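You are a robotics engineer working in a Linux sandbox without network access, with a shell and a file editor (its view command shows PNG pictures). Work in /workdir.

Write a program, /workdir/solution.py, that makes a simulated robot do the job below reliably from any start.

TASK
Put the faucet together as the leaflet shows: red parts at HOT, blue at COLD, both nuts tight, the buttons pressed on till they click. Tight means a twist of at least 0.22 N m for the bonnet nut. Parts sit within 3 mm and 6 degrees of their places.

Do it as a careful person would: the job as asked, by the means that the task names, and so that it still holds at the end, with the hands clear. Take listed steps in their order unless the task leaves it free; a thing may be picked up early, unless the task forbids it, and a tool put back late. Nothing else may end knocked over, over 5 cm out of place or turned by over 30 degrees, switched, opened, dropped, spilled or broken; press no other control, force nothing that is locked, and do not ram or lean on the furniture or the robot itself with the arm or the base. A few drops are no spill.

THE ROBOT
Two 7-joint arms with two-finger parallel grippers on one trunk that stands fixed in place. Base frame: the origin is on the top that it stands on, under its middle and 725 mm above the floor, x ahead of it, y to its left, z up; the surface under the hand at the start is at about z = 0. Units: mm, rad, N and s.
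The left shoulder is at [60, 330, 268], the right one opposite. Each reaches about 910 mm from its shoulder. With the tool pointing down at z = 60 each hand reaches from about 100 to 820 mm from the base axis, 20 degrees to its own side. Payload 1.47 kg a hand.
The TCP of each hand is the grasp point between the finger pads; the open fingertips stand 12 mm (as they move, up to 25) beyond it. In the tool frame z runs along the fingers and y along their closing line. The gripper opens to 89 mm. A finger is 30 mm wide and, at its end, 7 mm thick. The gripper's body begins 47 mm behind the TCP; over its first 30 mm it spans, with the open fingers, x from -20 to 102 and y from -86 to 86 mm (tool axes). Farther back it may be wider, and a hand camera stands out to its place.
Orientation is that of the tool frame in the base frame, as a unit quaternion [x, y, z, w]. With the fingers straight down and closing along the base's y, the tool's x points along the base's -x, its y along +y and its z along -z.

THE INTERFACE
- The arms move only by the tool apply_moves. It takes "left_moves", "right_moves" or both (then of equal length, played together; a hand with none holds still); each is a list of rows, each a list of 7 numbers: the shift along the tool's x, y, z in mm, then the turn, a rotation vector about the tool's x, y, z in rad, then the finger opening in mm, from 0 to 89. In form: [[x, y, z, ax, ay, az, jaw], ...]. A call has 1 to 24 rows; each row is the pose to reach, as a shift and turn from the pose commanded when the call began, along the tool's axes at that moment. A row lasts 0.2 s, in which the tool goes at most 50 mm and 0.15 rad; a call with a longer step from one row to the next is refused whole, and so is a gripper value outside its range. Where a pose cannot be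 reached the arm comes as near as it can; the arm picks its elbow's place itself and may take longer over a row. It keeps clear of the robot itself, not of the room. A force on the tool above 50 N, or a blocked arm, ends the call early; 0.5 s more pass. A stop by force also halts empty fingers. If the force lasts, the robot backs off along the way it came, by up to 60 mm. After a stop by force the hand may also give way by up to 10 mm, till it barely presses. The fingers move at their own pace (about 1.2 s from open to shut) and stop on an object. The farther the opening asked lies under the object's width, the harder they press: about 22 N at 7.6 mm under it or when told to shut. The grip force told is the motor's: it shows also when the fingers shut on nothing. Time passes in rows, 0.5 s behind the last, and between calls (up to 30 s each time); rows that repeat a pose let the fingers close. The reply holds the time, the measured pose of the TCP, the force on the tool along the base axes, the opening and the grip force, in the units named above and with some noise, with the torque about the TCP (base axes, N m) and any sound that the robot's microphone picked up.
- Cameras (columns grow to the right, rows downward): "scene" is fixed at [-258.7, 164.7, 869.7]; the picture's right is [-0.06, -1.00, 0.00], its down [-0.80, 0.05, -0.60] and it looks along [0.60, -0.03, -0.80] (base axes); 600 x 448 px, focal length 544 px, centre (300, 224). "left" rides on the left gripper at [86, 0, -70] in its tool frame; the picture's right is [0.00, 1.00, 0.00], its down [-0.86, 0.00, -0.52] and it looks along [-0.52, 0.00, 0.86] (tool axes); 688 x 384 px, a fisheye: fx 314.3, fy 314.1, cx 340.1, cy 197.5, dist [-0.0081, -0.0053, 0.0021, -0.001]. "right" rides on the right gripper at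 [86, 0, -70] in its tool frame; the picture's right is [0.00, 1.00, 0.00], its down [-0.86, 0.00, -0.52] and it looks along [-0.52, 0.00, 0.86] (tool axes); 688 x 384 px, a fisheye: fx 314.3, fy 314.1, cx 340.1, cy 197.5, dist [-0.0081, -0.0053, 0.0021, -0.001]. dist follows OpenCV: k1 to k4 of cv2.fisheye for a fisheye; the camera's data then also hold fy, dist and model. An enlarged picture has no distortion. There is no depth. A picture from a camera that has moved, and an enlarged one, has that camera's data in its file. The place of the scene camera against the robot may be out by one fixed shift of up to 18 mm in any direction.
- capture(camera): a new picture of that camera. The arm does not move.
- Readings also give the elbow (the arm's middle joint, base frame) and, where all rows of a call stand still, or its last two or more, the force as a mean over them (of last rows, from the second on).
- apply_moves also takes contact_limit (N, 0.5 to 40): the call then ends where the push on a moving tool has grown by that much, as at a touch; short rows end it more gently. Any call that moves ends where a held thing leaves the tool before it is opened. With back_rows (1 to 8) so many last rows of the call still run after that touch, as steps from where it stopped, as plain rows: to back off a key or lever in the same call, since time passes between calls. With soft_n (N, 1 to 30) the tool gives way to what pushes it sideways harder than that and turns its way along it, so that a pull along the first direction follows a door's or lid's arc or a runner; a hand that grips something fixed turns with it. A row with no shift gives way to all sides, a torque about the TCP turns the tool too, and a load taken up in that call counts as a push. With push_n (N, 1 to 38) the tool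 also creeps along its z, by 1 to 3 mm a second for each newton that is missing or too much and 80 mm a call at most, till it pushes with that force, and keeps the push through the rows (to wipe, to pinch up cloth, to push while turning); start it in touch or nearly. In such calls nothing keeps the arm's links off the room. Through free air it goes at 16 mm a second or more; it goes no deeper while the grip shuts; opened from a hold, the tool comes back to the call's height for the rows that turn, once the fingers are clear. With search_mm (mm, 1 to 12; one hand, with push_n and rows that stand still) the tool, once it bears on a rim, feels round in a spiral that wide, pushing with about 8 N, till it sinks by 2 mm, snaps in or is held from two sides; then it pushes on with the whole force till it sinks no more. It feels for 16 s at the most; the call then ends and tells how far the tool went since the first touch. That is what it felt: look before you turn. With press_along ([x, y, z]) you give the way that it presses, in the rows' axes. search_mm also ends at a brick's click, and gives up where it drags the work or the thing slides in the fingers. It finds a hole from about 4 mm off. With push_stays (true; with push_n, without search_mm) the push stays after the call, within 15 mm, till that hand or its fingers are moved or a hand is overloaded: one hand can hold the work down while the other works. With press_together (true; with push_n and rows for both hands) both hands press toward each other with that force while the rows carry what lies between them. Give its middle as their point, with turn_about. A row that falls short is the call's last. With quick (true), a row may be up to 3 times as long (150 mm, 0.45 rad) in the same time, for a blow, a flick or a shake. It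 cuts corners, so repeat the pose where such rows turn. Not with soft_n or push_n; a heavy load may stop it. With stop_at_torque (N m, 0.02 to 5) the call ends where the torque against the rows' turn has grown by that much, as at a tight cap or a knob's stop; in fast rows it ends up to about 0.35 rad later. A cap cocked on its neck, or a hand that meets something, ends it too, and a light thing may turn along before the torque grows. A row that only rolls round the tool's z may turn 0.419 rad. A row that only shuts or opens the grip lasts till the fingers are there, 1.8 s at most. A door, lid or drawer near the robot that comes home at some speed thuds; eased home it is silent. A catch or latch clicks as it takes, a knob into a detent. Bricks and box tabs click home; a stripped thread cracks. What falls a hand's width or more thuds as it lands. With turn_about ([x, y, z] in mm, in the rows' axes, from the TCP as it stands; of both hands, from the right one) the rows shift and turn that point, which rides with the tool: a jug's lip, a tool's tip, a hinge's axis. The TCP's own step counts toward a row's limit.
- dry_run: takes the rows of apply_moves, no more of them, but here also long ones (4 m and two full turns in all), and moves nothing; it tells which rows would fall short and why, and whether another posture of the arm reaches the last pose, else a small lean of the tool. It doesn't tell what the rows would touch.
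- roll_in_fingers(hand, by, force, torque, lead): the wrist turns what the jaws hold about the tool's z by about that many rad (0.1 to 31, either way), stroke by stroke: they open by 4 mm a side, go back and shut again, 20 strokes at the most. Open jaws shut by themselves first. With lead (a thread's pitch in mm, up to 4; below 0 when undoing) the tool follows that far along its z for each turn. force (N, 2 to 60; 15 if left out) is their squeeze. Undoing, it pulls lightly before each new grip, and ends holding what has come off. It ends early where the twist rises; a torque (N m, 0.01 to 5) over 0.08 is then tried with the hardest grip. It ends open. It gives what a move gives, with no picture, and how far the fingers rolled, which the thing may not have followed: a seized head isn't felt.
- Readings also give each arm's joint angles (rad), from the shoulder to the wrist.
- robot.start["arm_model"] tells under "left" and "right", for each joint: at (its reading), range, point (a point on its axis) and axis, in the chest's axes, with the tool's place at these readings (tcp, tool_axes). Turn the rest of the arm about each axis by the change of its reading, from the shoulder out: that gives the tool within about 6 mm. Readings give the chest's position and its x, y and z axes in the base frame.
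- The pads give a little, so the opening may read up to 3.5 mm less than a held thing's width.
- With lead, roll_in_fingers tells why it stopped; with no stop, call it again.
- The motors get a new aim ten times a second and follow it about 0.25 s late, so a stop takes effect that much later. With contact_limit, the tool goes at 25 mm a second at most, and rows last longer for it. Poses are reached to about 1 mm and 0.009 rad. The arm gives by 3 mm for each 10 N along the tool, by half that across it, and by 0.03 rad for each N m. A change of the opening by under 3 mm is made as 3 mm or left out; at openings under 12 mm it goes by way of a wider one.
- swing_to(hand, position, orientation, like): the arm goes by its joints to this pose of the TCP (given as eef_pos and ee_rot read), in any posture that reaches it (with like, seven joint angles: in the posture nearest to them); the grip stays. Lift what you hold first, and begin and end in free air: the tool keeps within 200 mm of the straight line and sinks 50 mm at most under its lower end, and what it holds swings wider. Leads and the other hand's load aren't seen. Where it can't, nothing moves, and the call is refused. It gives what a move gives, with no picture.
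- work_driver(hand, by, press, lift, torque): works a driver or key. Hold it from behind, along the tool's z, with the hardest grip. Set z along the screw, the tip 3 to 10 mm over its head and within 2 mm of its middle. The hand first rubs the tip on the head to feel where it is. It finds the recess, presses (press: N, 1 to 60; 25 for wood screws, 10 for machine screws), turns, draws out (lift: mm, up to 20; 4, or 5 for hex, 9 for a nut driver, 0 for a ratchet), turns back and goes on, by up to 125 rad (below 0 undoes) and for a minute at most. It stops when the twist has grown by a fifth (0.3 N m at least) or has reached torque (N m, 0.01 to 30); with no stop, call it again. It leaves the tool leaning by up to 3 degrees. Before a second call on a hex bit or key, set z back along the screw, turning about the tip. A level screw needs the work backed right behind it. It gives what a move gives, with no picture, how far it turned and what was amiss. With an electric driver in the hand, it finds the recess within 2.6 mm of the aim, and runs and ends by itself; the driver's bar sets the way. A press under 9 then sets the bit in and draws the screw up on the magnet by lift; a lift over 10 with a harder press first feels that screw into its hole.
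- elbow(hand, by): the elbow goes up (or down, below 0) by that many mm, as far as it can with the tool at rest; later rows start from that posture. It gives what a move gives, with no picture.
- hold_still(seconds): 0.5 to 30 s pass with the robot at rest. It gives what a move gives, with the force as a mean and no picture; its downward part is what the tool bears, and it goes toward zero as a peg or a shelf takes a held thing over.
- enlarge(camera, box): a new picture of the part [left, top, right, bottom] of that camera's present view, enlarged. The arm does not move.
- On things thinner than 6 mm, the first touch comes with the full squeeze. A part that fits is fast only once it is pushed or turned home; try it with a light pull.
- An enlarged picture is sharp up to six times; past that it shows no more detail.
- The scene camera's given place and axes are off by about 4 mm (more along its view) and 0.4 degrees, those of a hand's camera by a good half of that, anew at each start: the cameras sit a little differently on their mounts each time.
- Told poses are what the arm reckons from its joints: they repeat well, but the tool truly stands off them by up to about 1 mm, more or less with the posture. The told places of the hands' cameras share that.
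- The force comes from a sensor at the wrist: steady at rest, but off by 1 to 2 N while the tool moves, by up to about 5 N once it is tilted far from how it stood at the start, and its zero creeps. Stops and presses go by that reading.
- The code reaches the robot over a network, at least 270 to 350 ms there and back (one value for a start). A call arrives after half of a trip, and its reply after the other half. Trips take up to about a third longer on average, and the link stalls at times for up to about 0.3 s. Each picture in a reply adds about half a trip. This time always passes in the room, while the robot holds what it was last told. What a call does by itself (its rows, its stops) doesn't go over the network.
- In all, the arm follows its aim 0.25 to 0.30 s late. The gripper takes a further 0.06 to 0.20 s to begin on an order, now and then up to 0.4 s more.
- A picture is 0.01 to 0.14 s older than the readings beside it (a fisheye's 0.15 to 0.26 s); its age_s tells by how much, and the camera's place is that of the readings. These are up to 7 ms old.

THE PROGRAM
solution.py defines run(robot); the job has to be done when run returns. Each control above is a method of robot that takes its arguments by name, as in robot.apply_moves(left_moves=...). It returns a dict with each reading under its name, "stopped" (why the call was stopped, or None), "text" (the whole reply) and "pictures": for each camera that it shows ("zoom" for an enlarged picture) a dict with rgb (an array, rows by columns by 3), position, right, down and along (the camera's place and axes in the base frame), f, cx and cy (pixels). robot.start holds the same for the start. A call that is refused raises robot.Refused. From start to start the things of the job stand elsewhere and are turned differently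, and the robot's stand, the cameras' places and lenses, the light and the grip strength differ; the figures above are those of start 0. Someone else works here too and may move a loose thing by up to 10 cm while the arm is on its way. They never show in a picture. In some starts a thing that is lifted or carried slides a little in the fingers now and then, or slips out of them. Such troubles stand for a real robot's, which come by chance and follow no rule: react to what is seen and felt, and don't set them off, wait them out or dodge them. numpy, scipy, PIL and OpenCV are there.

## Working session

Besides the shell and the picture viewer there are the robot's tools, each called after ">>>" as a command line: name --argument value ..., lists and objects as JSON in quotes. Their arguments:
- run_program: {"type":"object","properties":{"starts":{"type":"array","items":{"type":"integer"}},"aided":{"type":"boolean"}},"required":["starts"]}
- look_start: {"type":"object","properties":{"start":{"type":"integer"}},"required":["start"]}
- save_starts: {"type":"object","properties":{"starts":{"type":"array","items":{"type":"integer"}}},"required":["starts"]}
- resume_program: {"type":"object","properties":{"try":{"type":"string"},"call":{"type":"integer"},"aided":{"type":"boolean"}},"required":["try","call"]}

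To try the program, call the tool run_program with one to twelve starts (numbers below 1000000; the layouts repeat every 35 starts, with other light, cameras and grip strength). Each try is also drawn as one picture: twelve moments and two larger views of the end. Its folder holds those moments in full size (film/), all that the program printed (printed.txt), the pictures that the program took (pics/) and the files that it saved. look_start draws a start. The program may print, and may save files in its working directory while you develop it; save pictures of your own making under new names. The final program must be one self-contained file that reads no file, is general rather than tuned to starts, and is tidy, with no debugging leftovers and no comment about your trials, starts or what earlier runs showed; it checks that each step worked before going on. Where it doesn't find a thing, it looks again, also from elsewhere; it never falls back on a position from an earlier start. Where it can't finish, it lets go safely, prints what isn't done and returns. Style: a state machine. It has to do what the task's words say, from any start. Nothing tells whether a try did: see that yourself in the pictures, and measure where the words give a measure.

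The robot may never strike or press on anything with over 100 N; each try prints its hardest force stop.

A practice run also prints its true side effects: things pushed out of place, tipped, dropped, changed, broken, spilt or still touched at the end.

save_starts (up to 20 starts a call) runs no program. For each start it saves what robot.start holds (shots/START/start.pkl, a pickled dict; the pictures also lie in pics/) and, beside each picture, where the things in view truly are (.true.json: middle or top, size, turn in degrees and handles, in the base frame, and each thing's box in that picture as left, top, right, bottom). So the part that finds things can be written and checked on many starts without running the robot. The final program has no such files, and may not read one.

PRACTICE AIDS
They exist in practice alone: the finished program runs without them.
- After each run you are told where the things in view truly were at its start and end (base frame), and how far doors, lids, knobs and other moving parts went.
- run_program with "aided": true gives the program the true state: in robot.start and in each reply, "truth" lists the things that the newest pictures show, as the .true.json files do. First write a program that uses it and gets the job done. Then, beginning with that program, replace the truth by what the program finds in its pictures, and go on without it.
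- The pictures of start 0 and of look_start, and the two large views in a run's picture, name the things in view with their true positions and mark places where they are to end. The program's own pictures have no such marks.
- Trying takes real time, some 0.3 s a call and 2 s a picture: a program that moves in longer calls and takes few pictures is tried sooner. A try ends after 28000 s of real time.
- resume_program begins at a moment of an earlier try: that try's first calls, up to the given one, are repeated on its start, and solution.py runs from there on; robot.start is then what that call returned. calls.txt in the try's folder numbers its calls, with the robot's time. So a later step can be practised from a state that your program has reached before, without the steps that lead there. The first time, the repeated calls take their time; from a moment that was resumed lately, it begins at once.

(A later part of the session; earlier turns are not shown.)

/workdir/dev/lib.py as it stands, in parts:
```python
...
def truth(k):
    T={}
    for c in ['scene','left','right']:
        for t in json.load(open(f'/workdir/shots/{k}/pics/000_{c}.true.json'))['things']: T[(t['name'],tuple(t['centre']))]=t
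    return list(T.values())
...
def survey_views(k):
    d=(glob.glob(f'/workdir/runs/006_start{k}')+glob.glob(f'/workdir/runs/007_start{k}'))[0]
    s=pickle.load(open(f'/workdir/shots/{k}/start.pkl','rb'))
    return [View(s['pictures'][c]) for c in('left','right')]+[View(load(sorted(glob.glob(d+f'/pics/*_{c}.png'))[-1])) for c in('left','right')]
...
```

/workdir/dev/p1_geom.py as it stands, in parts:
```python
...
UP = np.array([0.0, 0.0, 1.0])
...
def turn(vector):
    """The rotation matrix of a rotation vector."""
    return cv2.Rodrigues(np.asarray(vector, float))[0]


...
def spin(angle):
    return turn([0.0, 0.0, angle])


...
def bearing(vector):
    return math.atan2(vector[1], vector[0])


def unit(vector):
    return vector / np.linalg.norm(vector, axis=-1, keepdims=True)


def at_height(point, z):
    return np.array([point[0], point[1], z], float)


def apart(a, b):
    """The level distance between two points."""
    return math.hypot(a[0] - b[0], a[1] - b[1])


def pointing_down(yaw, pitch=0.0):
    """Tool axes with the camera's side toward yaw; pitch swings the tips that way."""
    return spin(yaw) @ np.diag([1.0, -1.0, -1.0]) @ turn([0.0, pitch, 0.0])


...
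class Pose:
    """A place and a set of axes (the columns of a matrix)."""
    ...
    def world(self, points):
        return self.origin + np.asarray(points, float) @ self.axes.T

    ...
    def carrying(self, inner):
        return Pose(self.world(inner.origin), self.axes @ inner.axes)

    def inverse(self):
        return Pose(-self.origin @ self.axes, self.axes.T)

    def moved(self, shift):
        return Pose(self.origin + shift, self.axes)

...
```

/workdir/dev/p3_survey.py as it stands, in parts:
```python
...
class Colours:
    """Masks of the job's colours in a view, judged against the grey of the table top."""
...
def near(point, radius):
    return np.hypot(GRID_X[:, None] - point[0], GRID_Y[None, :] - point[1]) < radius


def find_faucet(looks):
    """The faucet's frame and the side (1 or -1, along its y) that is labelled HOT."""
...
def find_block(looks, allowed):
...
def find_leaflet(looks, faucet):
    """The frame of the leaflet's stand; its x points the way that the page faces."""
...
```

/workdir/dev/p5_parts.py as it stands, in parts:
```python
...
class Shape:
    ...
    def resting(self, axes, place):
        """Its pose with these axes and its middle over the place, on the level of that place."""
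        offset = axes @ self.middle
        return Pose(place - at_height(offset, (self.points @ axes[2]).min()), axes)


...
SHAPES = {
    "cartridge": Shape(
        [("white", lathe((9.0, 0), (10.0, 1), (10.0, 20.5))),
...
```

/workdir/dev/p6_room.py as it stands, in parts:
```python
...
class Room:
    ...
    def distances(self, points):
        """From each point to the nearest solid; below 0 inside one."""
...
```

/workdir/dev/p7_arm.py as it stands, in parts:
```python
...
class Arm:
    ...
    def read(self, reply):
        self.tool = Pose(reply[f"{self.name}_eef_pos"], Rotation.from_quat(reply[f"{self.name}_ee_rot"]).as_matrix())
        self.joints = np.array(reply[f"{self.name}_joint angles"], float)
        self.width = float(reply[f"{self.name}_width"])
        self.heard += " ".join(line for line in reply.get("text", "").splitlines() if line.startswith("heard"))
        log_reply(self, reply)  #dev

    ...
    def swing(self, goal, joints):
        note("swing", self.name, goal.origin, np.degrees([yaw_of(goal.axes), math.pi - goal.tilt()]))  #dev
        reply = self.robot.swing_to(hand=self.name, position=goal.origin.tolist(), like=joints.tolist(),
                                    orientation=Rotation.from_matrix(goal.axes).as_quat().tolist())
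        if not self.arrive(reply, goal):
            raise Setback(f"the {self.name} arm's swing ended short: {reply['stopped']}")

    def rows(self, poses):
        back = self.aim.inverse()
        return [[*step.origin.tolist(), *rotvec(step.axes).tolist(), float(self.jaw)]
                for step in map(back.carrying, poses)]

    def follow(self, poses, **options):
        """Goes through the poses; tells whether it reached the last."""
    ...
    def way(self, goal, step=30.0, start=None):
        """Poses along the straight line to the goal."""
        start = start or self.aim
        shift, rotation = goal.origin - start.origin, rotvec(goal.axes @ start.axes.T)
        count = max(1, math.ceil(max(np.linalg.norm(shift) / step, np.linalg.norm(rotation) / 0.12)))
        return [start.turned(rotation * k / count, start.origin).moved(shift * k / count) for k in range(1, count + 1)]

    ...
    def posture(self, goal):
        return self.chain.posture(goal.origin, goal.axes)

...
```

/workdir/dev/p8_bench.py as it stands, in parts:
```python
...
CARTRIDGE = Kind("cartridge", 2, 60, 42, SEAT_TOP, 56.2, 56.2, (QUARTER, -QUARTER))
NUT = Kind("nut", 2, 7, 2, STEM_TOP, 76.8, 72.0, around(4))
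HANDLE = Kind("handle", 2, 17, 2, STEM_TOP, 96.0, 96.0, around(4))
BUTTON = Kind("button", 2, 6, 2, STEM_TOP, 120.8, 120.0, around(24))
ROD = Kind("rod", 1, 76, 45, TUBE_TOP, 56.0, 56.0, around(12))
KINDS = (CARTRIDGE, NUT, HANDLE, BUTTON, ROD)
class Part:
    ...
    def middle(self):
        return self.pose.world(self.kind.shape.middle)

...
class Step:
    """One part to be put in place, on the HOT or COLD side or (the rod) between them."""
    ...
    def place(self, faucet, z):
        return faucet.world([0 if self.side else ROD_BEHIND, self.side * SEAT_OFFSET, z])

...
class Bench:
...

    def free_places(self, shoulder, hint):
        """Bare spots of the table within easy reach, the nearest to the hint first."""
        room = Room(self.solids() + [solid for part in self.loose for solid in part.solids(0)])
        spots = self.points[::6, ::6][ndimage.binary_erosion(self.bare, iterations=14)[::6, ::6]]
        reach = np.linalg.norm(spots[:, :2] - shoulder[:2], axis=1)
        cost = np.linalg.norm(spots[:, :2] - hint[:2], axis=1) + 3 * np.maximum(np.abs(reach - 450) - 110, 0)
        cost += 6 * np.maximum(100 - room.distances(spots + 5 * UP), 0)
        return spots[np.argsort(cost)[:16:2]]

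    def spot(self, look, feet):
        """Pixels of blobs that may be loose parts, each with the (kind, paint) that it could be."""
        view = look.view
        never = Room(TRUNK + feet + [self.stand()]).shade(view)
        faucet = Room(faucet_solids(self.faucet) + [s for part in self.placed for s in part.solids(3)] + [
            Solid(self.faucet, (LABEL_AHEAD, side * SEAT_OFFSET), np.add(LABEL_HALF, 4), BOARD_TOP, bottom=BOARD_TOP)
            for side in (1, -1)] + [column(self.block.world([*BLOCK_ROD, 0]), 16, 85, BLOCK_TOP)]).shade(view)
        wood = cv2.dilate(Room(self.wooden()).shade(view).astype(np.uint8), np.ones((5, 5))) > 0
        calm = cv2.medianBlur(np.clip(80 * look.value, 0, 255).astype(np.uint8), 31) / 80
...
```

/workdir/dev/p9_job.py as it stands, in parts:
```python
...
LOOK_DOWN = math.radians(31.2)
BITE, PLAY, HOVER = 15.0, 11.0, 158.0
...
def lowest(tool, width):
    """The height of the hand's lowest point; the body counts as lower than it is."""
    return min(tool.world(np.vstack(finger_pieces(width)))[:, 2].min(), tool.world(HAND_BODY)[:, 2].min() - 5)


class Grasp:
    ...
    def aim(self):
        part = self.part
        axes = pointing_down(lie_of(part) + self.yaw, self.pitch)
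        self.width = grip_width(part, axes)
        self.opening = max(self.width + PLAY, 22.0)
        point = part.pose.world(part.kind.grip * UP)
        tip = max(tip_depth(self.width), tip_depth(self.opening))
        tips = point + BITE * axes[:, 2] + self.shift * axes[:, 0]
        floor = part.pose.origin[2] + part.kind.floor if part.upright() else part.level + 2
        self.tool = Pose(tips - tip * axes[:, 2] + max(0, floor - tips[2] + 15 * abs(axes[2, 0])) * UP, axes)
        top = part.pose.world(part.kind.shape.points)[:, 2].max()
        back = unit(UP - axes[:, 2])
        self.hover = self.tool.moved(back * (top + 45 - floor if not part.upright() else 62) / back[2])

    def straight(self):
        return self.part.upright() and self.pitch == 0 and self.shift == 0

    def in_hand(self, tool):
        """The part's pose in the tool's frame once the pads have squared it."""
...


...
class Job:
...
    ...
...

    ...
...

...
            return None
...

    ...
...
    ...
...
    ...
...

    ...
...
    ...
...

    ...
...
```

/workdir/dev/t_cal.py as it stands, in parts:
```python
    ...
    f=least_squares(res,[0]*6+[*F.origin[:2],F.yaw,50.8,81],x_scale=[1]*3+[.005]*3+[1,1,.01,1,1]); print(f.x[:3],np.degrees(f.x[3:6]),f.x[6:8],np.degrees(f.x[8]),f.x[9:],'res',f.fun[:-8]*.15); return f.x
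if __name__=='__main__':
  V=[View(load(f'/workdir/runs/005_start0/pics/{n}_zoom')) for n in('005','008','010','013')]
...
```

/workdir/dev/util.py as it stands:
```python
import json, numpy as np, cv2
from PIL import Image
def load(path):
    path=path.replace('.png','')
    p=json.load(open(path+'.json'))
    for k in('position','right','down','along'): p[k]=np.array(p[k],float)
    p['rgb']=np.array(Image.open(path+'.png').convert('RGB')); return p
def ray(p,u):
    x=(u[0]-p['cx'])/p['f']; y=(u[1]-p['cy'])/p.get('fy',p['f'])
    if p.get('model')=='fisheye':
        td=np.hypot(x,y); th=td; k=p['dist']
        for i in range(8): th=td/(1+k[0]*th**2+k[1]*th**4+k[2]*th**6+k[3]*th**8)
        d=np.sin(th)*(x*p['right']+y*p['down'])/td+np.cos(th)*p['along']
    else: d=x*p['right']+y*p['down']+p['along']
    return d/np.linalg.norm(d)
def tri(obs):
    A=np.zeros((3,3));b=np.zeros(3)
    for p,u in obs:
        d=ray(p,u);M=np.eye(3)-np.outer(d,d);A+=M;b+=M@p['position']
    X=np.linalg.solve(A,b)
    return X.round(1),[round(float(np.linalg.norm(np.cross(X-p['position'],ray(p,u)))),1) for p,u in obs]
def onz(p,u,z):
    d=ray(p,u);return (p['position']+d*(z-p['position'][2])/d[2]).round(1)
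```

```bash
    pitches = (0, 15, -15, 30, -30, 45, 60) if part.upright() else range(-35, 70, 5)
    return [Grasp(arm, part, yaw, math.radians(pitch), shift) for yaw in yaws for pitch in pitches
            for shift in ((0, 6, -6) if pitch == 0 and part.upright() else (0,))]


def righted(part, closing):
    """The part's axes when turned about the closing line as far toward upright as one grip allows."""
    axes, tilt = part.pose.axes, part.pose.tilt()
    if tilt > 2.4:
        return [turn(side * QUARTER * closing) @ axes for side in (1, -1)]
    return [turn(unit(np.cross(axes[:, 2], UP) + 1e-9) * tilt) @ axes]


# --------------------------------------------------------------------------
# The job
# --------------------------------------------------------------------------

class Job:
    """Each state does its piece of the work and returns the next state."""

    STATIONS = ((330, 170, 540), (250, 170, 560), (430, 170, 560))
    PATIENCE = 10

    def __init__(self, robot):
        self.robot = robot
        self.arms = [Arm(robot, "left", 1), Arm(robot, "right", -1)]
        self.bench = self.steps = self.arm = self.grasp = self.hint = None

    @property
    def step(self):
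        return self.steps[0]

    # ---- moving about

    def room(self, arm, without=None):
        solids = self.bench.solids() + [other.foot() for other in self.arms]
        solids += [solid for other in self.arms if other is not arm and other.parked for solid in other.solids()]
        return Room(solids + [solid for part in self.bench.loose if part is not without for solid in part.solids(3)])

    def fits(self, arm, room, tool, width, gap):
        """The hand's clearance at a pose, or None if it is under the gap or the pose is out of reach."""
        if room.distances(tool.world(hand_points(round(width)))).min() < gap:
            return None
        joints = arm.posture(tool)
        clearance = None if joints is None else arm.clearance(room, joints, width)
        return clearance if clearance is not None and clearance >= gap else None

    def routes(self, arm, goal):
        """Lists of postures that lead to the goal, the shortest first."""
        def over(pose, height):
            out = pose.origin - arm.chain.shoulder
            for reach in (apart(out, (0, 0)), np.clip(apart(out, (0, 0)), 320, 600)):
                raised = Pose(at_height(arm.chain.shoulder + reach * heading(bearing(out)), height), pose.axes)
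                if pose.origin[2] < height - 15 and arm.posture(raised) is not None:
                    return [raised]
            return []

        yield [goal]
        for height in (200, 250, 330, 420, 500):
            first, last = over(arm.tool, height), over(goal, height)
            yield from ([*vias, goal] for vias in (last, first, first + last) if vias)
        for reach, height in ((400, 400), (350, 500)):
            outward = bearing(arm.tool.origin + goal.origin - 2 * arm.chain.shoulder)
            middle = Pose(at_height(arm.chain.shoulder + reach * heading(outward), height), pointing_down(outward))
            yield over(arm.tool, height) + [middle] + over(goal, height) + [goal]

    def clear_route(self, arm, room, route):
        """The route's postures if the swings between them touch nothing, else None."""
        load = arm.in_hand.world(arm.held.kind.shape.points[::3]) if arm.held else None
        postures = [arm.joints] + [arm.posture(pose) for pose in route]
        if any(joints is None for joints in postures):
            return None
        ends = [arm.clearance(room, joints, arm.width, load) for joints in (postures[0], postures[-1])]
        for leg, (a, b) in enumerate(zip(postures, postures[1:])):
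            for joints in np.linspace(a, b, 2 + int(np.abs(b - a).max() / 0.06))[1:]:
                slack = [end - 2 + 60 * np.abs(joints - postures[i])[:6].max() for i, end in zip((0, -1), ends)]
                if arm.clearance(room, joints, arm.width, load) < min(20, *slack):
                    return None
        return postures[1:]

    def travel(self, arm, goal):
        room = self.room(arm)
        for route in self.routes(arm, goal):
            postures = self.clear_route(arm, room, route)
            if postures:
                try:
                    for pose, joints in zip(route, postures):
                        arm.swing(pose, joints)
                    return
                except self.robot.Refused as refusal:
                    raise Setback(f"the {arm.name} arm can't swing there: {refusal}") from refusal
        raise Setback(f"no clear way for the {arm.name} arm")

    def park(self, arm):
        if arm.parked:
            return
        room = self.room(arm)
        places = [Pose(at_height(arm.chain.shoulder + 290 * heading(yaw), 400), pointing_down(yaw))
                  for yaw in arm.sign * np.radians([70, 50, 30, 10, -10, -25])]
        self.travel(arm, max(places, key=lambda place: min(self.fits(arm, room, place, 89, 0) or 0, 70)))
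        arm.parked = True

    def engage(self, arm):
        for other in self.arms:
            if other is not arm:
                self.park(other)
        self.arm = arm

    def rise(self, arm, height):
        """Lifts the hand straight up till it and its load are at the height, or as far as it reaches."""
        low = lowest(arm.aim, arm.width)
        if arm.held:
            low = min(low, arm.aim.carrying(arm.in_hand).world(arm.held.kind.shape.points)[:, 2].min())
        room = self.room(arm, arm.held)
        gap = min(2.0, arm.clearance(room, arm.joints, arm.width) - 2)
        for share in (1.0, 0.7, 0.4):
            goal = arm.aim.moved(share * (height - low) * UP)
            if height > low + 3 and all(self.fits(arm, room, pose, arm.width, gap) is not None for pose in arm.way(goal)):
                arm.go(goal, step=25)
                return

    # ---- looking

    def identify(self, arm, pixel, kinds, wide):
        """The part that shows at a pixel of the wide view, or None."""
        places = self.bench.levels(wide, pixel)
        if not places:
            return None
        view, hidden = arm.zoom(places[0] + 10 * UP, 90 if kinds[0][0] is ROD else 62)
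        found = []
        for (kind, paint), place in itertools.product(kinds, places):
            part = Part(kind, paint, None, place[2])
            match = self.locate(part, view, hidden, place, kind.shape.rests[kind is ROD:], 40 if kind is ROD else 25)
            if match:
                found.append((match.score + 0.01 * kind.shape.size, part))
        return max(found, key=lambda item: item[0])[1] if found else None

    def locate(self, part, view, hidden, place, rests, reach):
        """Sets the part's pose by an enlarged view; returns the match, or None if the part isn't there."""
        match = fit_resting(part.looks, part.paint, view, hidden, at_height(place, part.level), rests, reach)
        note("locate", part, match)  #dev
        if not match.credible(part.looks):
            return None
        part.pose = match.pose
        if part.kind is BUTTON and math.sin(part.pose.tilt()) < 0.2:
            middle = part.middle()
            yaw = read_letter(view, middle + BUTTON.shape.middle, part.paint)
            part.lettered = yaw is not None
            axes = spin(yaw) if part.lettered else turn([0.0, math.pi, 0.0])
            part.pose = BUTTON.shape.resting(axes, at_height(middle, part.level))
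        return match

    def take_stock(self, arm, look):
        """Adds the loose parts in the arm's wide view to those that are known."""
        bench = self.bench
        for pixel, kinds in bench.spot(look, [other.foot() for other in self.arms]):
            part = None if bench.knows(look.view, pixel) else self.identify(arm, pixel, kinds, look.view)
            if part and all(apart(part.middle(), other.middle()) > 14 for other in bench.loose):
                bench.loose.append(part)
                note("found", part, part.middle(), round(math.degrees(part.pose.tilt())))  #dev

    def note_rod(self):
        block = self.bench.block
        pose = SHAPES["rod in sleeve"].resting(np.eye(3), block.world([*BLOCK_ROD, BLOCK_TOP]))
        self.bench.loose.append(Part(ROD, None, pose, BLOCK_TOP, sleeved=True))

    def look_at(self, place):
        """Takes stock from above the place; tells whether an arm could get its camera there."""
        options = []
        for arm in self.arms:
            room, outward = self.room(arm), bearing(place - arm.chain.shoulder)
            for yaw, lean, distance in itertools.product(outward + around(8), (0.0, 0.3, 0.55), (340, 430)):
                axes = pointing_down(yaw, LOOK_DOWN + lean)
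                camera = axes @ arm.mount.axes[:, 2]
                cost = 3 * lean + distance / 200 + 0.1 * abs(wrap(yaw - outward)) + 0.3 * (arm is not self.arm)
                options.append((cost, arm, room, Pose(place - distance * camera - axes @ arm.mount.origin, axes)))
        for _, arm, room, tool in sorted(options, key=lambda option: option[0]):
            if self.fits(arm, room, tool, 89, 30) is not None:
                self.engage(arm)
                self.travel(arm, tool)
                arm.grip(89)
                look = Colours(arm.capture())
                if self.bench.rod_in_sleeve and ROD in self.bench.lacks():
                    block = find_block([look], near(self.bench.block.origin, 150))
                    if block:
                        self.bench.block = block
                        self.note_rod()
                self.take_stock(arm, look)
                return True
        return False

    def look_round(self, content, hint, spread, looks):
        """Looks at unseen ground round the hint till content() holds."""
        for _ in range(looks):
            place = None if content() else self.bench.next_sight(hint, spread)
            if place is None:
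                break
            self.look_at(place)
        return content()

    # ---- states

    def survey(self):
        looks = [Colours(arm.view(arm.lens)) for arm in self.arms]
        for x, y, z in self.STATIONS:
            left, right = self.arms
            for arm in (right, left) if right.tool.origin[1] > -y and left.tool.origin[1] > y else (left, right):
                axes = pointing_down(math.pi, LOOK_DOWN)
                station = Pose([x, arm.sign * y, z] - axes @ arm.mount.origin, axes)
                arm.swing(station, arm.posture(station))
            looks += [Colours(arm.capture()) for arm in self.arms]
            faucet, hot = find_faucet(looks) or (None, None)
            leaflet = faucet and find_leaflet(looks, faucet)
            block = faucet and find_block(looks, near(faucet.origin, 600) & ~near(faucet.world([*BOARD_MIDDLE, 0]), 120))
            if leaflet and block:
                break
        else:
            raise Setback("the faucet, its leaflet or the block isn't in sight")
        note("survey", faucet.origin, math.degrees(faucet.yaw), hot, block.origin, leaflet.origin)  #dev
        self.bench = Bench(faucet, leaflet, block, looks)
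        sides = ((hot, "HOT"), (-hot, "COLD"))
        self.steps = [Step(kind, *side) for kind in KINDS[:-1] for side in sides] + [Step(ROD, 0, "the middle")]
        self.note_rod()
        for arm, look in zip(self.arms, looks[-2:]):
            self.take_stock(arm, look)
        return self.sight_seats

    def sight_seats(self):
        """Each arm finds the seats from several sides, and with them how its camera sits."""
        for arm in self.arms:
            if arm.faucet is None:
                self.engage(arm)
                arm.mount_error, arm.faucet = self.seats_by(arm)
                self.bench.faucet = arm.faucet
        self.look_round(lambda: not self.bench.lacks(), self.bench.faucet.origin, 350, 6)
        return self.choose

    def seats_by(self, arm):
        faucet, room, sightings = self.bench.faucet, self.room(arm), []
        outward = bearing(faucet.origin - arm.chain.shoulder)
        for yaw, height in ((135, 230), (45, 190), (-45, 230), (-135, 190), (-90, 230), (0, 190), (90, 230), (150, 190)):
            tool = Pose(faucet.world([0, 0, height]), pointing_down(outward + arm.sign * math.radians(yaw)))
            if self.fits(arm, room, tool, 89, 15) is None:
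                continue
            self.travel(arm, tool)
            picture = arm.enlarge(faucet.world([0, 0, SEAT_TOP]), 78)
            view = arm.view(picture)
            for side in (1, -1):
                bore = find_bore(view, faucet.world([0, side * SEAT_OFFSET, SEAT_TOP]), faucet.yaw)
                if bore is not None:
                    sightings.append((picture, arm.tool.axes, side, view.project(bore)))
            found = len(sightings) >= 7 and calibrate(sightings, faucet)
            if found:
                return found
        raise Setback(f"the {arm.name} camera doesn't make out the seats")

    def choose(self):
        if not self.steps:
            return self.finish
        parts = [part for part in self.bench.loose if self.step.takes(part)]
        if not parts:
            return self.search
        self.grasp = self.best_grasp(parts)
        if self.grasp is None:
            self.forget(parts[0])
            raise Setback(f"no way to grip the {parts[0]}")
        return self.pick

    def forget(self, part):
        self.bench.loose.remove(part)
        self.hint = part.middle()

    def search(self):
        bench = self.bench
        bench.unseen = bench.open_ground()
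        hint = bench.faucet.origin if self.hint is None else self.hint
        if not self.look_round(lambda: any(map(self.step.takes, bench.loose)), hint, 200, 10):
            self.step.setbacks += 3
            raise Setback(f"the part for the {self.step} isn't in sight")
        return self.choose

    def best_grasp(self, parts):
        options = []
        for part, arm in itertools.product(parts, self.arms):
            room = self.room(arm, part)
            for grasp in grasps(arm, part):
                direct = grasp.straight() or part.kind is ROD
                cost = 30 * (not direct) + 12 * abs(grasp.pitch) + 3 * (arm is not self.arm) + 40 * (not part.upright())
                cost += 40 * sum(a is arm and np.linalg.norm(rotvec(axes.T @ grasp.tool.axes)) < 0.4 for a, axes in self.step.shunned)
                cost += 0.01 * abs(apart(part.pose.origin, arm.chain.shoulder) - 430)
                cost += 1.5 * abs(wrap(yaw_of(grasp.tool.axes) - bearing(part.pose.origin - arm.chain.shoulder)))
                options.append((cost, grasp, room))
        best, least = None, np.inf
        for cost, grasp, room in sorted(options, key=lambda option: option[0]):
            gap = self.grasp_gap(grasp, room) if cost < least else None
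            if gap is not None:
                cost += 40 * math.exp(-gap / 5) + 60 * self.bench.crowding(grasp.tool.world(HAND_BODY))
                if cost < least and self.leads_on(grasp):
                    best, least = grasp, cost
        note("grasp", best and (best.arm.name, str(best.part), best.tool.origin, np.degrees([yaw_of(best.tool.axes), best.pitch]), best.shift, least))  #dev
        return best

    def grasp_gap(self, grasp, room):
        """The least clearance on the way in to a grip, or None if there is too little."""
        if lowest(grasp.tool, grasp.width) < 1.5:
            return None
        least = np.inf
        for tool in [grasp.tool] + grasp.arm.way(grasp.hover, 25, grasp.tool):
            gap = self.fits(grasp.arm, room, tool, grasp.opening, 1.5)
            if gap is None:
                return None
            least = min(least, gap)
        return least

    def leads_on(self, grasp):
        in_hand = grasp.in_hand(grasp.tool)
        plan = self.placing if grasp.straight() or grasp.part.kind is ROD else self.resting_place
        return plan(grasp.arm, grasp.part, in_hand, grasp.width) is not None

    def placing(self, arm, part, in_hand, width):
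        """The part's pose at its place that suits the arm best, or None."""
        kind, room, options = part.kind, self.room(arm, part), []
        spins = kind.spins if not part.lettered else (0.0, math.pi)[:1 + (part.paint == "red")]
        for turned in spins:
            goal = Pose(self.step.place(arm.faucet, kind.rest), spin(arm.faucet.yaw + turned))
            tool = goal.carrying(in_hand.inverse())
            gap = self.fits(arm, room, tool, width + PLAY, 0.5)
            if gap is not None and self.fits(arm, room, tool.moved((HOVER - kind.rest) * UP), width, 10) is not None:
                wrist = abs(wrap(yaw_of(tool.axes) - bearing(tool.origin - arm.chain.shoulder)))
                options.append((8 * math.exp(-gap / 5) + (2 if kind is NUT else 0.5) * wrist, goal))
        return min(options, key=lambda option: option[0])[1] if options else None

    def resting_place(self, arm, part, in_hand, width):
        """The tool's pose that sets the part down on bare table, as near upright as it can, or None."""
        room = self.room(arm, part)
        for axes in righted(part, part.pose.axes @ in_hand.axes[1]):
            for place in self.bench.free_places(arm.chain.shoulder, part.middle()):
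                tool = part.kind.shape.resting(axes, place).carrying(in_hand.inverse())
                short = max(0.0, 1.5 - lowest(tool, width))
                if short > 7:
                    break
                facing = bearing(place - arm.chain.shoulder) - yaw_of(tool.axes)
                for change in sorted(wrap(around(8)), key=abs):
                    turned = tool.turned((facing + change) * UP, place).moved(short * UP)
                    if all(self.fits(arm, room, turned.moved(z * UP), width + PLAY, 12) is not None for z in (0, 60)):
                        return turned
        return None

    def pick(self):
        grasp = self.grasp
        arm, part = grasp.arm, grasp.part
        self.engage(arm)
        arm.grip(grasp.opening)
        self.travel(arm, grasp.hover)
        before, sleeved = part.pose, part.looks is not part.kind.shape
        view, hidden = arm.zoom(part.middle(), part.kind.shape.size + 22)
        if not self.locate(part, view, hidden, part.middle(), part.looks.rests[part.kind is ROD and not sleeved:], 18):
            self.forget(part)
            raise Setback(f"the {part} is no longer where it was")
        if abs(part.pose.tilt() - before.tilt()) > 0.5:
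            raise Setback(f"the {part} lies otherwise than it seemed")
        grasp.yaw = self.nearest_yaw(part, yaw_of(arm.aim.axes) - lie_of(part))
        grasp.aim()
        if self.grasp_gap(grasp, self.room(arm, part)) is None or not self.leads_on(grasp):
            raise Setback(f"the {part} needs another grip")
        arm.grip(grasp.opening)
        near_it = grasp.tool.moved(0.6 * (grasp.hover.origin - grasp.tool.origin))
        if not arm.follow(arm.way(near_it) + arm.way(grasp.tool, 4, near_it) + [grasp.tool], contact_limit=6):
            self.step.shunned.append((arm, grasp.tool.axes))
            arm.go(grasp.hover)
            self.forget(part)
            raise Setback(f"the hand didn't get down to the {part}")
        tool = arm.tool
        arm.grip(0)
        self.forget(part)
        if not -4.5 < arm.width - grasp.width < 4 and not (part.kind is CARTRIDGE and 5 < arm.width < 12):
            arm.grip(grasp.opening)
            arm.go(grasp.hover)
            raise Setback(f"the fingers didn't close on the {part}")
        arm.held, arm.held_width, arm.in_hand = part, arm.width, grasp.in_hand(tool)
        part.looks = part.kind.shape
        if sleeved:
            self.bench.rod_in_sleeve = False
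            arm.go(arm.aim.moved(42 * UP), step=10)
        else:
            arm.go(grasp.hover, step=20)
        if grasp.straight() or part.kind is ROD:
            self.rise(arm, HOVER)
            return self.insert
        return self.set_down

    @staticmethod
    def nearest_yaw(part, yaw):
        level = math.sin(part.pose.tilt()) < 0.2
        period = math.pi if not level else QUARTER if part.kind.shape.period else 1e-6
        return yaw - wrap(yaw, period)

    def inspect(self, arm):
        """Sees how the part sits in the fingers."""
        part, expected = arm.held, arm.tool.carrying(arm.in_hand)
        shape = part.kind.shape
        view, hidden = arm.zoom(expected.world(shape.middle), shape.size + 14)
        log_truth(arm, part, expected)  #dev
        match, slid = fit_held(shape, part.paint, view, hidden, arm.tool, arm.width, expected)
        if slid:
            arm.in_hand = arm.tool.inverse().carrying(match.pose)
        part.pose = arm.tool.carrying(arm.in_hand)

    def set_down(self):
        arm = self.arm
        part = arm.held
        part.pose = self.grasp.tool.carrying(arm.in_hand)
        tool = self.resting_place(arm, part, arm.in_hand, arm.width)
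        if tool is None:
            raise Setback(f"no place to set the {part} down")
        self.travel(arm, tool.moved(60 * UP))
        arm.follow([tool.moved(z * UP) for z in (14, 11, 8, 6, 4, 2, 0, -1)], contact_limit=3)
        part.pose, part.level = arm.tool.carrying(arm.in_hand), 0.0
        self.let_go(arm)
        arm.go(arm.aim.moved(70 * UP), step=20)
        self.bench.loose.append(part)
        self.step.setbacks += 0.5
        return self.choose

    def let_go(self, arm):
        arm.held = None
        arm.grip(max(arm.width + PLAY, 22.0))

    def insert(self):
        arm, step = self.arm, self.step
        part, kind = arm.held, step.kind

        def plan():
            goal = self.placing(arm, part, arm.in_hand, arm.width)
            if goal is None:
                raise Setback(f"the hand has no room at the {step}")
            tool = goal.carrying(arm.in_hand.inverse())
            hover = tool.moved((HOVER - kind.rest) * UP)
            if np.linalg.norm(hover.origin - arm.aim.origin) > 25 or np.linalg.norm(rotvec(hover.axes.T @ arm.aim.axes)) > 0.3:
                self.travel(arm, hover)
            return goal, tool

        def excess():
            return arm.tool.carrying(arm.in_hand).origin[2] - kind.rest

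        for _ in range(3):
            plan()
            self.inspect(arm)
            goal, tool = plan()
            entry = kind.entry - kind.rest
            heights = sorted({*(entry + np.array([5, 2.5, 0, -2, -4])), *np.arange(-3, 10, 2.0), *np.arange(9, entry, 3.5)}, reverse=True)
            arm.follow(arm.way(tool.moved((entry + 18) * UP)))
            arm.follow([tool.moved(z * UP) for z in heights], contact_limit=4)
            note("excess", excess())  #dev
            if excess() > 2:
                arm.push(8, search_mm=3)
                note("excess after search", excess())  #dev
            if excess() <= 2:
                break
            arm.go(tool.moved((HOVER - kind.rest) * UP), step=20)
        else:
            raise Setback(f"the {step} won't go home")
        part.pose = Pose(step.place(arm.faucet, kind.home), goal.axes)
        return {NUT: self.tighten, BUTTON: self.click}.get(kind, self.release)

    def tighten(self):
        arm = self.arm
        part = arm.held
        arm.push(4, rows=2)
        turned = 0.0
        for _ in range(3):
            rolled, tight = arm.screw(24, 0.32)
            turned += rolled
            if tight:
                break
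        note("turned", turned, tight)  #dev
        if not tight:
            raise Setback(f"the {self.step} doesn't get tight")
        return lambda: self.check(part)

    def click(self):
        arm = self.arm
        for force in (9, 13):
            if "snap" not in arm.heard:
                arm.push(force, rows=4)
        note("heard", arm.heard)  #dev
        arm.heard = ""
        return self.release

    def release(self):
        part = self.arm.held
        self.let_go(self.arm)
        return lambda: self.check(part)

    def check(self, part):
        arm, step = self.arm, self.step
        self.rise(arm, HOVER + 10)
        view, hidden = arm.zoom(part.middle(), part.kind.shape.size + 14)
        log_truth(arm, part, part.pose)  #dev
        match = fit_placed(part.kind.shape, part.paint, view, hidden, part.pose)
        note("check", part, match, match.pose.origin - part.pose.origin, np.degrees(rotvec(match.pose.axes @ part.pose.axes.T)))  #dev
        self.bench.placed.append(part)
        self.steps.pop(0)
        self.hint = None
        return self.choose

    def recover(self, setback):
        print(f"Setback: {setback}.")
        if self.steps is None:
            return self.finish
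        self.step.setbacks += 1
        arm = self.arm
        if isinstance(setback, Dropped):
            self.hint, arm.held = arm.tool.origin, None
        if arm and arm.held:
            self.rise(arm, HOVER)
            return self.set_down if self.step.setbacks < self.PATIENCE else self.finish
        if arm:
            self.rise(arm, 100)
        if self.step.setbacks >= self.PATIENCE:
            return self.finish
        return self.choose if all(arm.faucet for arm in self.arms) else self.sight_seats

    def finish(self):
        for arm in self.arms if self.bench else ():
            try:
                self.park(arm)
            except Setback as setback:
                print(f"The {arm.name} arm stays where it is: {setback}.")
        if self.steps == []:
            print("The faucet is put together.")
        else:
            print("Not done:", ", ".join(map(str, self.steps or ["the whole faucet"])))
        return None


def run(robot):
    job = Job(robot)
    log_start(job)  #dev
    state = job.survey
    while state:
        note("STATE", getattr(state, "__name__", ""), job.steps and job.step)  #dev
        try:
            state = state()
        except Setback as setback:
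            state = functools.partial(job.recover, setback)
E
sed -i 's/^import functools$/import functools\nimport itertools/' p1_geom.py
sed -i 's/return column(self.chain.shoulder, 68, 330)/return column(self.chain.shoulder, 66, 250)/' p7_arm.py
python3 - <<'E'
s=open('/workdir/dev/p5_parts.py').read()
s=s.replace('''        self.score = self.filled + self.support + 0.5 * self.alone
''','''        self.score = self.filled + self.support + 0.5 * self.alone

    def credible(self, shape):
        return self.support > 0.3 and self.filled > 0.2 and (self.alone > 0 or shape.height == 80)

    def __str__(self):  #dev
        return "[%s tilt %.0f yaw %.1f sup %.2f fill %.2f alone %.2f]" % (self.pose.origin.round(1), math.degrees(self.pose.tilt()), math.degrees(bearing(self.pose.axes[:, 0])), self.support, self.filled, self.alone)  #dev
''')
open('/workdir/dev/p5_parts.py','w').write(s)
s=open('/workdir/dev/p7_arm.py').read()
s=s.replace("        balls = np.vstack([balls, tool.world(","        balls = np.vstack([self.chain.shoulder, balls, tool.world(")
open('/workdir/dev/p7_arm.py','w').write(s)
E
cat > devlog.py <<'E'
import pickle, os, time
np.set_printoptions(precision=2, suppress=True, linewidth=220)
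_LOG = {"file": None, "t": 0.0, "zooms": [], "job": None, "n": 0}
def note(*a):
    if _LOG["file"] is None: _LOG["file"] = open(os.environ.get("DEVLOG", "log.txt"), "w")
    f = lambda x: "%.2f" % x if isinstance(x, (float, np.floating)) else str(x)
    _LOG["file"].write("%6.1f " % _LOG["t"] + " ".join(map(f, a)) + "\n"); _LOG["file"].flush()
def log_start(job): _LOG["job"] = job
def log_reply(arm, r):
    _LOG["t"] = r.get("time_s", _LOG["t"]); n = arm.name
    std = ("time_s", "left_", "right_", "chest", "stopped")
    extra = [l for l in r.get("text", "").split("\n") if l and not l.startswith(std)][:4]
    note("   ->", arm.tool.origin, "yaw %.1f" % math.degrees(yaw_of(arm.tool.axes)), "w", arm.width, "f", r[n + "_wrist_force"], "Tz", r[n + "_torque"][2], "q3", arm.joints[2], (r.get("stopped") or "")[:160], [e[:150] for e in extra] or "")
def log_zoom(arm, pic, point):
    _LOG["n"] += 1
    note("zoom", _LOG["n"], arm.name, np.asarray(point))
    _LOG["zooms"].append(dict(n=_LOG["n"], arm=arm.name, tool=(arm.tool.origin, arm.tool.axes), width=arm.width, err=arm.mount_error, point=np.asarray(point),
        held=arm.held and (arm.held.kind.name, arm.held.paint, arm.in_hand.origin, arm.in_hand.axes), position=np.array(pic["position"])))
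    pickle.dump(_LOG["zooms"], open("zooms.pkl", "wb"))
def log_truth(arm, part, expected):
    if "truth" not in arm.robot.start: return
    mid = expected.world(part.kind.shape.middle)
    T = arm.robot.capture(camera=arm.name).get("truth", [])
    note("TRUTH expected", mid, "yaw %.1f" % math.degrees(bearing(expected.axes[:, 0])), [(t["name"], t["centre"], t["yaw"], t["tilt"]) for t in T if apart(t["centre"], mid) < 25])
E
cat > build.py <<'E'
import glob,sys,re
src=''.join(open(f).read() for f in sorted(glob.glob('/workdir/dev/p[0-9]_*.py')))
if sys.argv[1:2]==['final']:
    src=''.join(l for l in src.splitlines(True) if not l.rstrip().endswith('#dev'))
    src=re.sub(r'\n{4,}','\n\n\n',src).rstrip()+'\n'
else:
    src+='\n\n'+open('/workdir/dev/devlog.py').read()
    for extra in sys.argv[2:]: src+='\n\n'+open(extra).read()
open('/workdir/solution.py','w').write(src); compile(src,'solution.py','exec'); print(len(src.splitlines()),'lines')
E
python3 - <<'E'
s=open('/workdir/dev/lib.py').read()
s=s.replace("from PIL import Image\n","from PIL import Image\nos.environ.setdefault('DEVLOG','/tmp/devlog.txt'); exec(open('/workdir/dev/devlog.py').read())\n",1)
open('/workdir/dev/lib.py','w').write(s)
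E
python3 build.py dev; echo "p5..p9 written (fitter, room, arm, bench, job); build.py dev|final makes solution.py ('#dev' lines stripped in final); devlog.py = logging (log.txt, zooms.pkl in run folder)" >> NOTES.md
```

```text
1816 lines
```

```bash
cd /workdir/dev; wc -l p[0-9]_*.py devlog.py; cat > t_plan.py <<'E'
from lib import *
import time
class Refused(Exception): pass
class Mock:
    Refused=Refused
    def __init__(s,k):
        s.start=pickle.load(open(f'/workdir/shots/{k}/start.pkl','rb')); s.start.pop('truth',None); s.st={k:v for k,v in s.start.items() if k.startswith(('left_','right_'))}; s.t=0; s.swings=0; s.job=None; s.bad=[]
    def rep(s,**k): return dict(s.st,time_s=s.t,stopped=None,text='',**k) if 'stopped' not in k else dict(s.st,time_s=s.t,**k)
    def put(s,h,p,R,q): s.st[h+'_eef_pos']=np.array(p); s.st[h+'_ee_rot']=Rotation.from_matrix(R).as_quat(); s.st[h+'_joint angles']=q
    def swing_to(s,hand,position,orientation,like):
        s.t+=1.2+1.0*np.abs(np.array(like)-s.st[hand+'_joint angles']).max(); s.swings+=1; s.put(hand,position,Rotation.from_quat(orientation).as_matrix(),np.array(like)); return s.rep()
    def apply_moves(s,left_moves=None,right_moves=None,**o):
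        h='left' if left_moves else 'right'; rows=np.array(left_moves or right_moves); arm=s.job.arms[h=='right']
        d=np.diff(np.vstack([np.zeros(7),rows]),axis=0); assert np.linalg.norm(d[:,:3],axis=1).max()<=50 and np.linalg.norm(d[:,3:6],axis=1).max()<=.15 and len(rows)<=24
        g=arm.aim.carrying(Pose(rows[-1,:3],turn(rows[-1,3:6]))); stop=None
        if 'contact_limit' in o and arm.held and apart(g.carrying(arm.in_hand).origin,s.job.step.place(arm.faucet,0))<3: g=g.moved(3*UP); stop='touch'
        q=arm.chain.posture(g.origin,g.axes,arm.joints)
        if q is None: s.bad.append(('unreach',g.origin)); q=arm.joints
        s.put(h,g.origin,g.axes,q); s.t+=.8+.2*len(rows)
        j=rows[-1,6]; s.st[h+'_width']=j if j else s.job.grasp.width
        return s.rep(stopped=stop,text='')
    def roll_in_fingers(s,hand,**k): s.st[hand+'_width']=58; s.t+=90; return s.rep(stopped='twist',text='fingers rolled: 19')
NAMES={'cartridge':CARTRIDGE,'nut':NUT,'handle':HANDLE,'button':BUTTON,'rod':ROD}
class J(Job):
    def survey(s):
        looks=[Colours(v) for v in survey_views(s.k)]
        for arm in s.arms:
            axes=pointing_down(math.pi,LOOK_DOWN); st=Pose([330,arm.sign*170,540]-axes@arm.mount.origin,axes); arm.swing(st,arm.posture(st))
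        F,hot=find_faucet(looks); Lf=find_leaflet(looks,F); B=find_block(looks,near(F.origin,600)&~near(F.world([25,0,0]),120))
        s.bench=Bench(F,Lf,B,looks); sides=((hot,'HOT'),(-hot,'COLD'))
        s.steps=[Step(kind,*side) for kind in KINDS[:-1] for side in sides]+[Step(ROD,0,'the middle')]; s.note_rod()
        for t in truth(s.k):
            n=t['name'].split(); kind=NAMES.get(n[-1])
            if kind and kind is not ROD:
                ax=spin(math.radians(t['yaw'])) if not t['tilt'] else spin(math.radians(-55))@turn([0,math.radians(t['tilt']),0])
                p=Part(kind,n[0] if n[0] in('red','blue') else None,kind.shape.resting(ax,at_height(t['centre'],0))); p.lettered=kind is BUTTON; s.bench.loose.append(p)
        return s.sight_seats
    def seats_by(s,arm):
        F=s.bench.faucet; out=bearing(F.origin-arm.chain.shoulder)
        for yaw,h in ((135,230),(45,190),(-45,230),(-135,190)):
            tool=Pose(F.world([0,0,h]),pointing_down(out+arm.sign*math.radians(yaw)))
            if s.fits(arm,s.room(arm),tool,89,15) is None: print('   calib pose bad',arm.name,yaw)
            else: s.travel(arm,tool)
        return np.zeros(6),F
    def locate(s,*a): return True
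    def inspect(s,arm): pass
    def check(s,part):
        s.rise(s.arm,HOVER+10); s.bench.placed.append(part); s.steps.pop(0); return s.choose
    def search(s): return s.finish
    def pick(s):
        g=s.grasp; s.out.append('%s%s%s(%.0f)'%(g.arm.name[0].upper(),g.part.kind.name[0],'' if g.straight() else ' p%.0f s%.0f'%(math.degrees(g.pitch),g.shift),s.grasp_gap(g,s.room(g.arm,g.part)))); return Job.pick(s)
Arm.zoom=lambda s,*a:(None,None)
def go(k,edit=None):
    t=time.time(); r=Mock(k); j=J(r); j.k=k; j.out=[]; r.job=j; st=j.survey
    while st:
        try: st=st()
        except Setback as e: st=functools.partial(j.recover,e)
        if edit and j.bench: edit(j); edit=None
    print(k,' '.join(j.out),'sim %.0f swings %d cpu %.0f'%(r.t,r.swings,time.time()-t),r.bad or '')
if __name__=='__main__':
    for k in map(int,sys.argv[1:]): go(k)
E
python3 t_plan.py 0 1 19 12
```

```text
  201 p1_geom.py
   45 p2_kin.py
  153 p3_survey.py
  342 p5_parts.py
  102 p6_room.py
  169 p7_arm.py
  172 p8_bench.py
  606 p9_job.py
   24 devlog.py
 1814 total
Setback: no clear way for the left arm.
Setback: no clear way for the left arm.
Setback: no clear way for the left arm.
Setback: no clear way for the left arm.
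Setback: no clear way for the left arm.
Setback: no clear way for the left arm.
Setback: no clear way for the left arm.
Setback: no clear way for the left arm.
Setback: no clear way for the left arm.
Setback: no clear way for the left arm.
Not done: handle at HOT, handle at COLD, red button at HOT, blue button at COLD, rod at the middle
0 Rc(25) Lc p-15 s0(17) Lc(56) Ln(44) Ln(16) Lh p15 s0(5) Lh p15 s0(5) Lh p15 s0(5) Lh p15 s0(5) Lh p15 s0(5) Lh p15 s0(5) Lh p15 s0(5) Lh p15 s0(5) Lh p15 s0(5) Lh p15 s0(5) sim 335 swings 26 cpu 12 
The faucet is put together.
1 Rc(3) Rc(32) Rn(24) Rn(16) Lh(8) Rh(2) Rb(2) Rb(25) Lr(25) sim 426 swings 38 cpu 5 
Setback: no place to set the nut down.
Setback: no place to set the nut down.
Setback: no place to set the nut down.
Setback: no place to set the nut down.
Setback: no place to set the nut down.
Setback: no place to set the nut down.
Setback: no place to set the nut down.
Setback: no place to set the nut down.
Setback: no place to set the nut down.
Setback: no place to set the nut down.
Not done: nut at COLD, handle at HOT, handle at COLD, red button at HOT, blue button at COLD, rod at the middle
19 Lc(34) Lc(17) Ln(18) Ln p-30 s0(10) sim 212 swings 23 cpu 5 
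Setback: no way to grip the handle.
Not done: handle at COLD, red button at HOT, blue button at COLD, rod at the middle
12 Rc(35) Lc(5) Rn(49) Rn(32) Rh(24) Rh p45 s0(8) sim 355 swings 30 cpu 5 
```

```bash
cd /workdir/dev; python3 - <<'E'
s=open('p9_job.py').read()
old=s[s.index("        top = part.pose.world(part.kind.shape.points)[:, 2].max()\n"):s.index("    def straight(self):")]
s=s.replace(old,"        self.hover = None\n\n")
old=s[s.index("    def grasp_gap(self, grasp, room):"):s.index("    def leads_on(self, grasp):")]
s=s.replace(old,'''    def approach(self, grasp, room):
        """Sets the pose in free air from which the hand goes in; returns the least clearance, or None."""
        if lowest(grasp.tool, grasp.width) < 1.5:
            return None
        back, least = unit(UP - grasp.tool.axes[:, 2]), np.inf
        for distance in range(0, 220, 22):
            grasp.hover = grasp.tool.moved(distance * back)
            gap = self.fits(grasp.arm, room, grasp.hover, grasp.opening, 1.5)
            if gap is None:
                return None
            least = min(least, gap)
            if distance > 60 and gap > 24:
                return least
        return None

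''')
s=s.replace("self.grasp_gap(","self.approach(")
s=s.replace("        near_it = grasp.tool.moved(0.6 * (grasp.hover.origin - grasp.tool.origin))\n        if not arm.follow(arm.way(near_it) + arm.way(grasp.tool, 4, near_it) + [grasp.tool], contact_limit=6):",
"        way = arm.way(grasp.tool, 5, grasp.hover)\n        if not arm.follow(arm.way(way[1]) + way[2:] + [grasp.tool], contact_limit=6):")
s=s.replace("        part.pose, part.level = arm.tool.carrying(arm.in_hand), 0.0\n","        pose, part.level = arm.tool.carrying(arm.in_hand), 0.0\n        part.pose = part.kind.shape.resting(pose.axes, at_height(pose.world(part.kind.shape.middle), 0))\n")
open('p9_job.py','w').write(s)
E
sed -i 's/s.grasp_gap(/s.approach(/' t_plan.py
python3 - <<'E'
import sys; sys.argv=['x']; sys.path.insert(0,'/workdir/dev')
from t_plan import *
import t_plan
o=J.set_down
def sd(s):
    arm=s.arm; part=arm.held; print(arm.in_hand.origin, s.grasp.in_hand(s.grasp.tool).origin, arm.width, s.grasp.width, s.bench.free_places(arm.chain.shoulder, part.middle()))
    for place in s.bench.free_places(arm.chain.shoulder, part.middle())[:1]:
        tool=part.kind.shape.resting(part.pose.axes,place).carrying(arm.in_hand.inverse()); print(lowest(tool,arm.width), part.pose.axes, righted(part,UP))
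    raise SystemExit
J.set_down=sd
go(19)
E
```

```text
[11.25 -0.   28.53] [11.25  0.   28.53] 38.99999999999792 38.99999999999792 [[ 152.  -40.    0.]
 [  32. -160.    0.]
 [  56. -160.    0.]
 [  56. -184.    0.]
 [   8. -184.    0.]
 [ -40. -160.    0.]
 [  32. -208.    0.]
 [  32. -136.    0.]]
1.9999999999999858 [[ 0.16 -0.99  0.  ]
 [ 0.99  0.16  0.  ]
 [ 0.    0.    1.  ]] [array([[ 0.16, -0.99,  0.  ],
       [ 0.99,  0.16,  0.  ],
       [ 0.  ,  0.  ,  1.  ]])]
```

```bash
cd /workdir/dev; python3 - <<'E'
s=open('p8_bench.py').read()
old=s[s.index("    def free_places("):s.index("    def spot(")]
s=s.replace(old,'''    def free_places(self, room, shoulder, hint):
        """Bare spots of the table within easy reach, the roomiest and nearest to the hint first."""
        spots = self.points[::5, ::5][ndimage.binary_erosion(self.bare, iterations=12)[::5, ::5]]
        gaps = np.minimum(room.distances(spots + 5 * UP), room.distances(spots + 90 * UP))
        cost = 0.5 * np.linalg.norm(spots[:, :2] - hint[:2], axis=1) + 5 * np.maximum(110 - gaps, 0)
        cost += 3 * np.maximum(np.abs(np.linalg.norm(spots[:, :2] - shoulder[:2], axis=1) - 460) - 110, 0)
        places = []
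        for spot in spots[np.argsort(cost)]:
            if len(places) < 8 and all(apart(spot, place) > 70 for place in places):
                places.append(spot)
        return places

''')
open('p8_bench.py','w').write(s)
s=open('p9_job.py').read()
s=s.replace("self.bench.free_places(arm.chain.shoulder, part.middle())","self.bench.free_places(room, arm.chain.shoulder, part.middle())")
open('p9_job.py','w').write(s)
E
(python3 t_plan.py 0 1 2 3 4 5 6 7 8 9 > /tmp/a.txt &  python3 t_plan.py 10 11 12 13 14 15 16 17 18 19 > /tmp/b.txt; wait); cat /tmp/a.txt /tmp/b.txt | grep -v "put together" | uniq -c
```

```text
Still running in the background as job /tmp/bash_jobs.1000/891a1e9479ff (pid 2647).
```

```bash
cat /tmp/a.txt /tmp/b.txt | uniq -c | head; ps aux | grep t_plan | head -4; which py-spy
```

```text
     10 Setback: no clear way for the right arm.
      1 Not done: handle at HOT, handle at COLD, red button at HOT, blue button at COLD, rod at the middle
      1 0 Rc(25) Lc p-15 s0(17) Lc(56) Ln(44) Ln(16) Rh p30 s0(10) Rh p30 s0(10) Rh p30 s0(10) Rh p30 s0(10) Rh p30 s0(10) Rh p30 s0(10) Rh p30 s0(10) Rh p30 s0(10) Rh p30 s0(10) Rh p30 s0(10) sim 336 swings 26 cpu 11 
      1 The faucet is put together.
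      1 1 Rc(3) Rc(32) Rn(24) Rn(16) Lh(8) Lh(2) Lb(2) Rb(25) Lr(25) sim 437 swings 37 cpu 6 
      1 Setback: no way to grip the red button.
      1 Not done: red button at HOT, blue button at COLD, rod at the middle
      1 2 Rc(24) Rc(36) Rn(54) Rn(35) Rh(36) Rh(21) sim 354 swings 27 cpu 5 
      1 The faucet is put together.
      1 3 Rc(10) Rc(42) Rn(24) Rn(37) Rh(34) Rh p-30 s0(12) Rh(42) Rb(13) Rb(52) Rr(25) sim 447 swings 39 cpu 5 
agent     2679  0.0  0.0   4320  2604 ?        S    18:33   0:00 grep t_planwhich: no py-spy in (/usr/local/sbin:/usr/local/bin:/usr/sbin:/usr/bin:/sbin:/bin)
```

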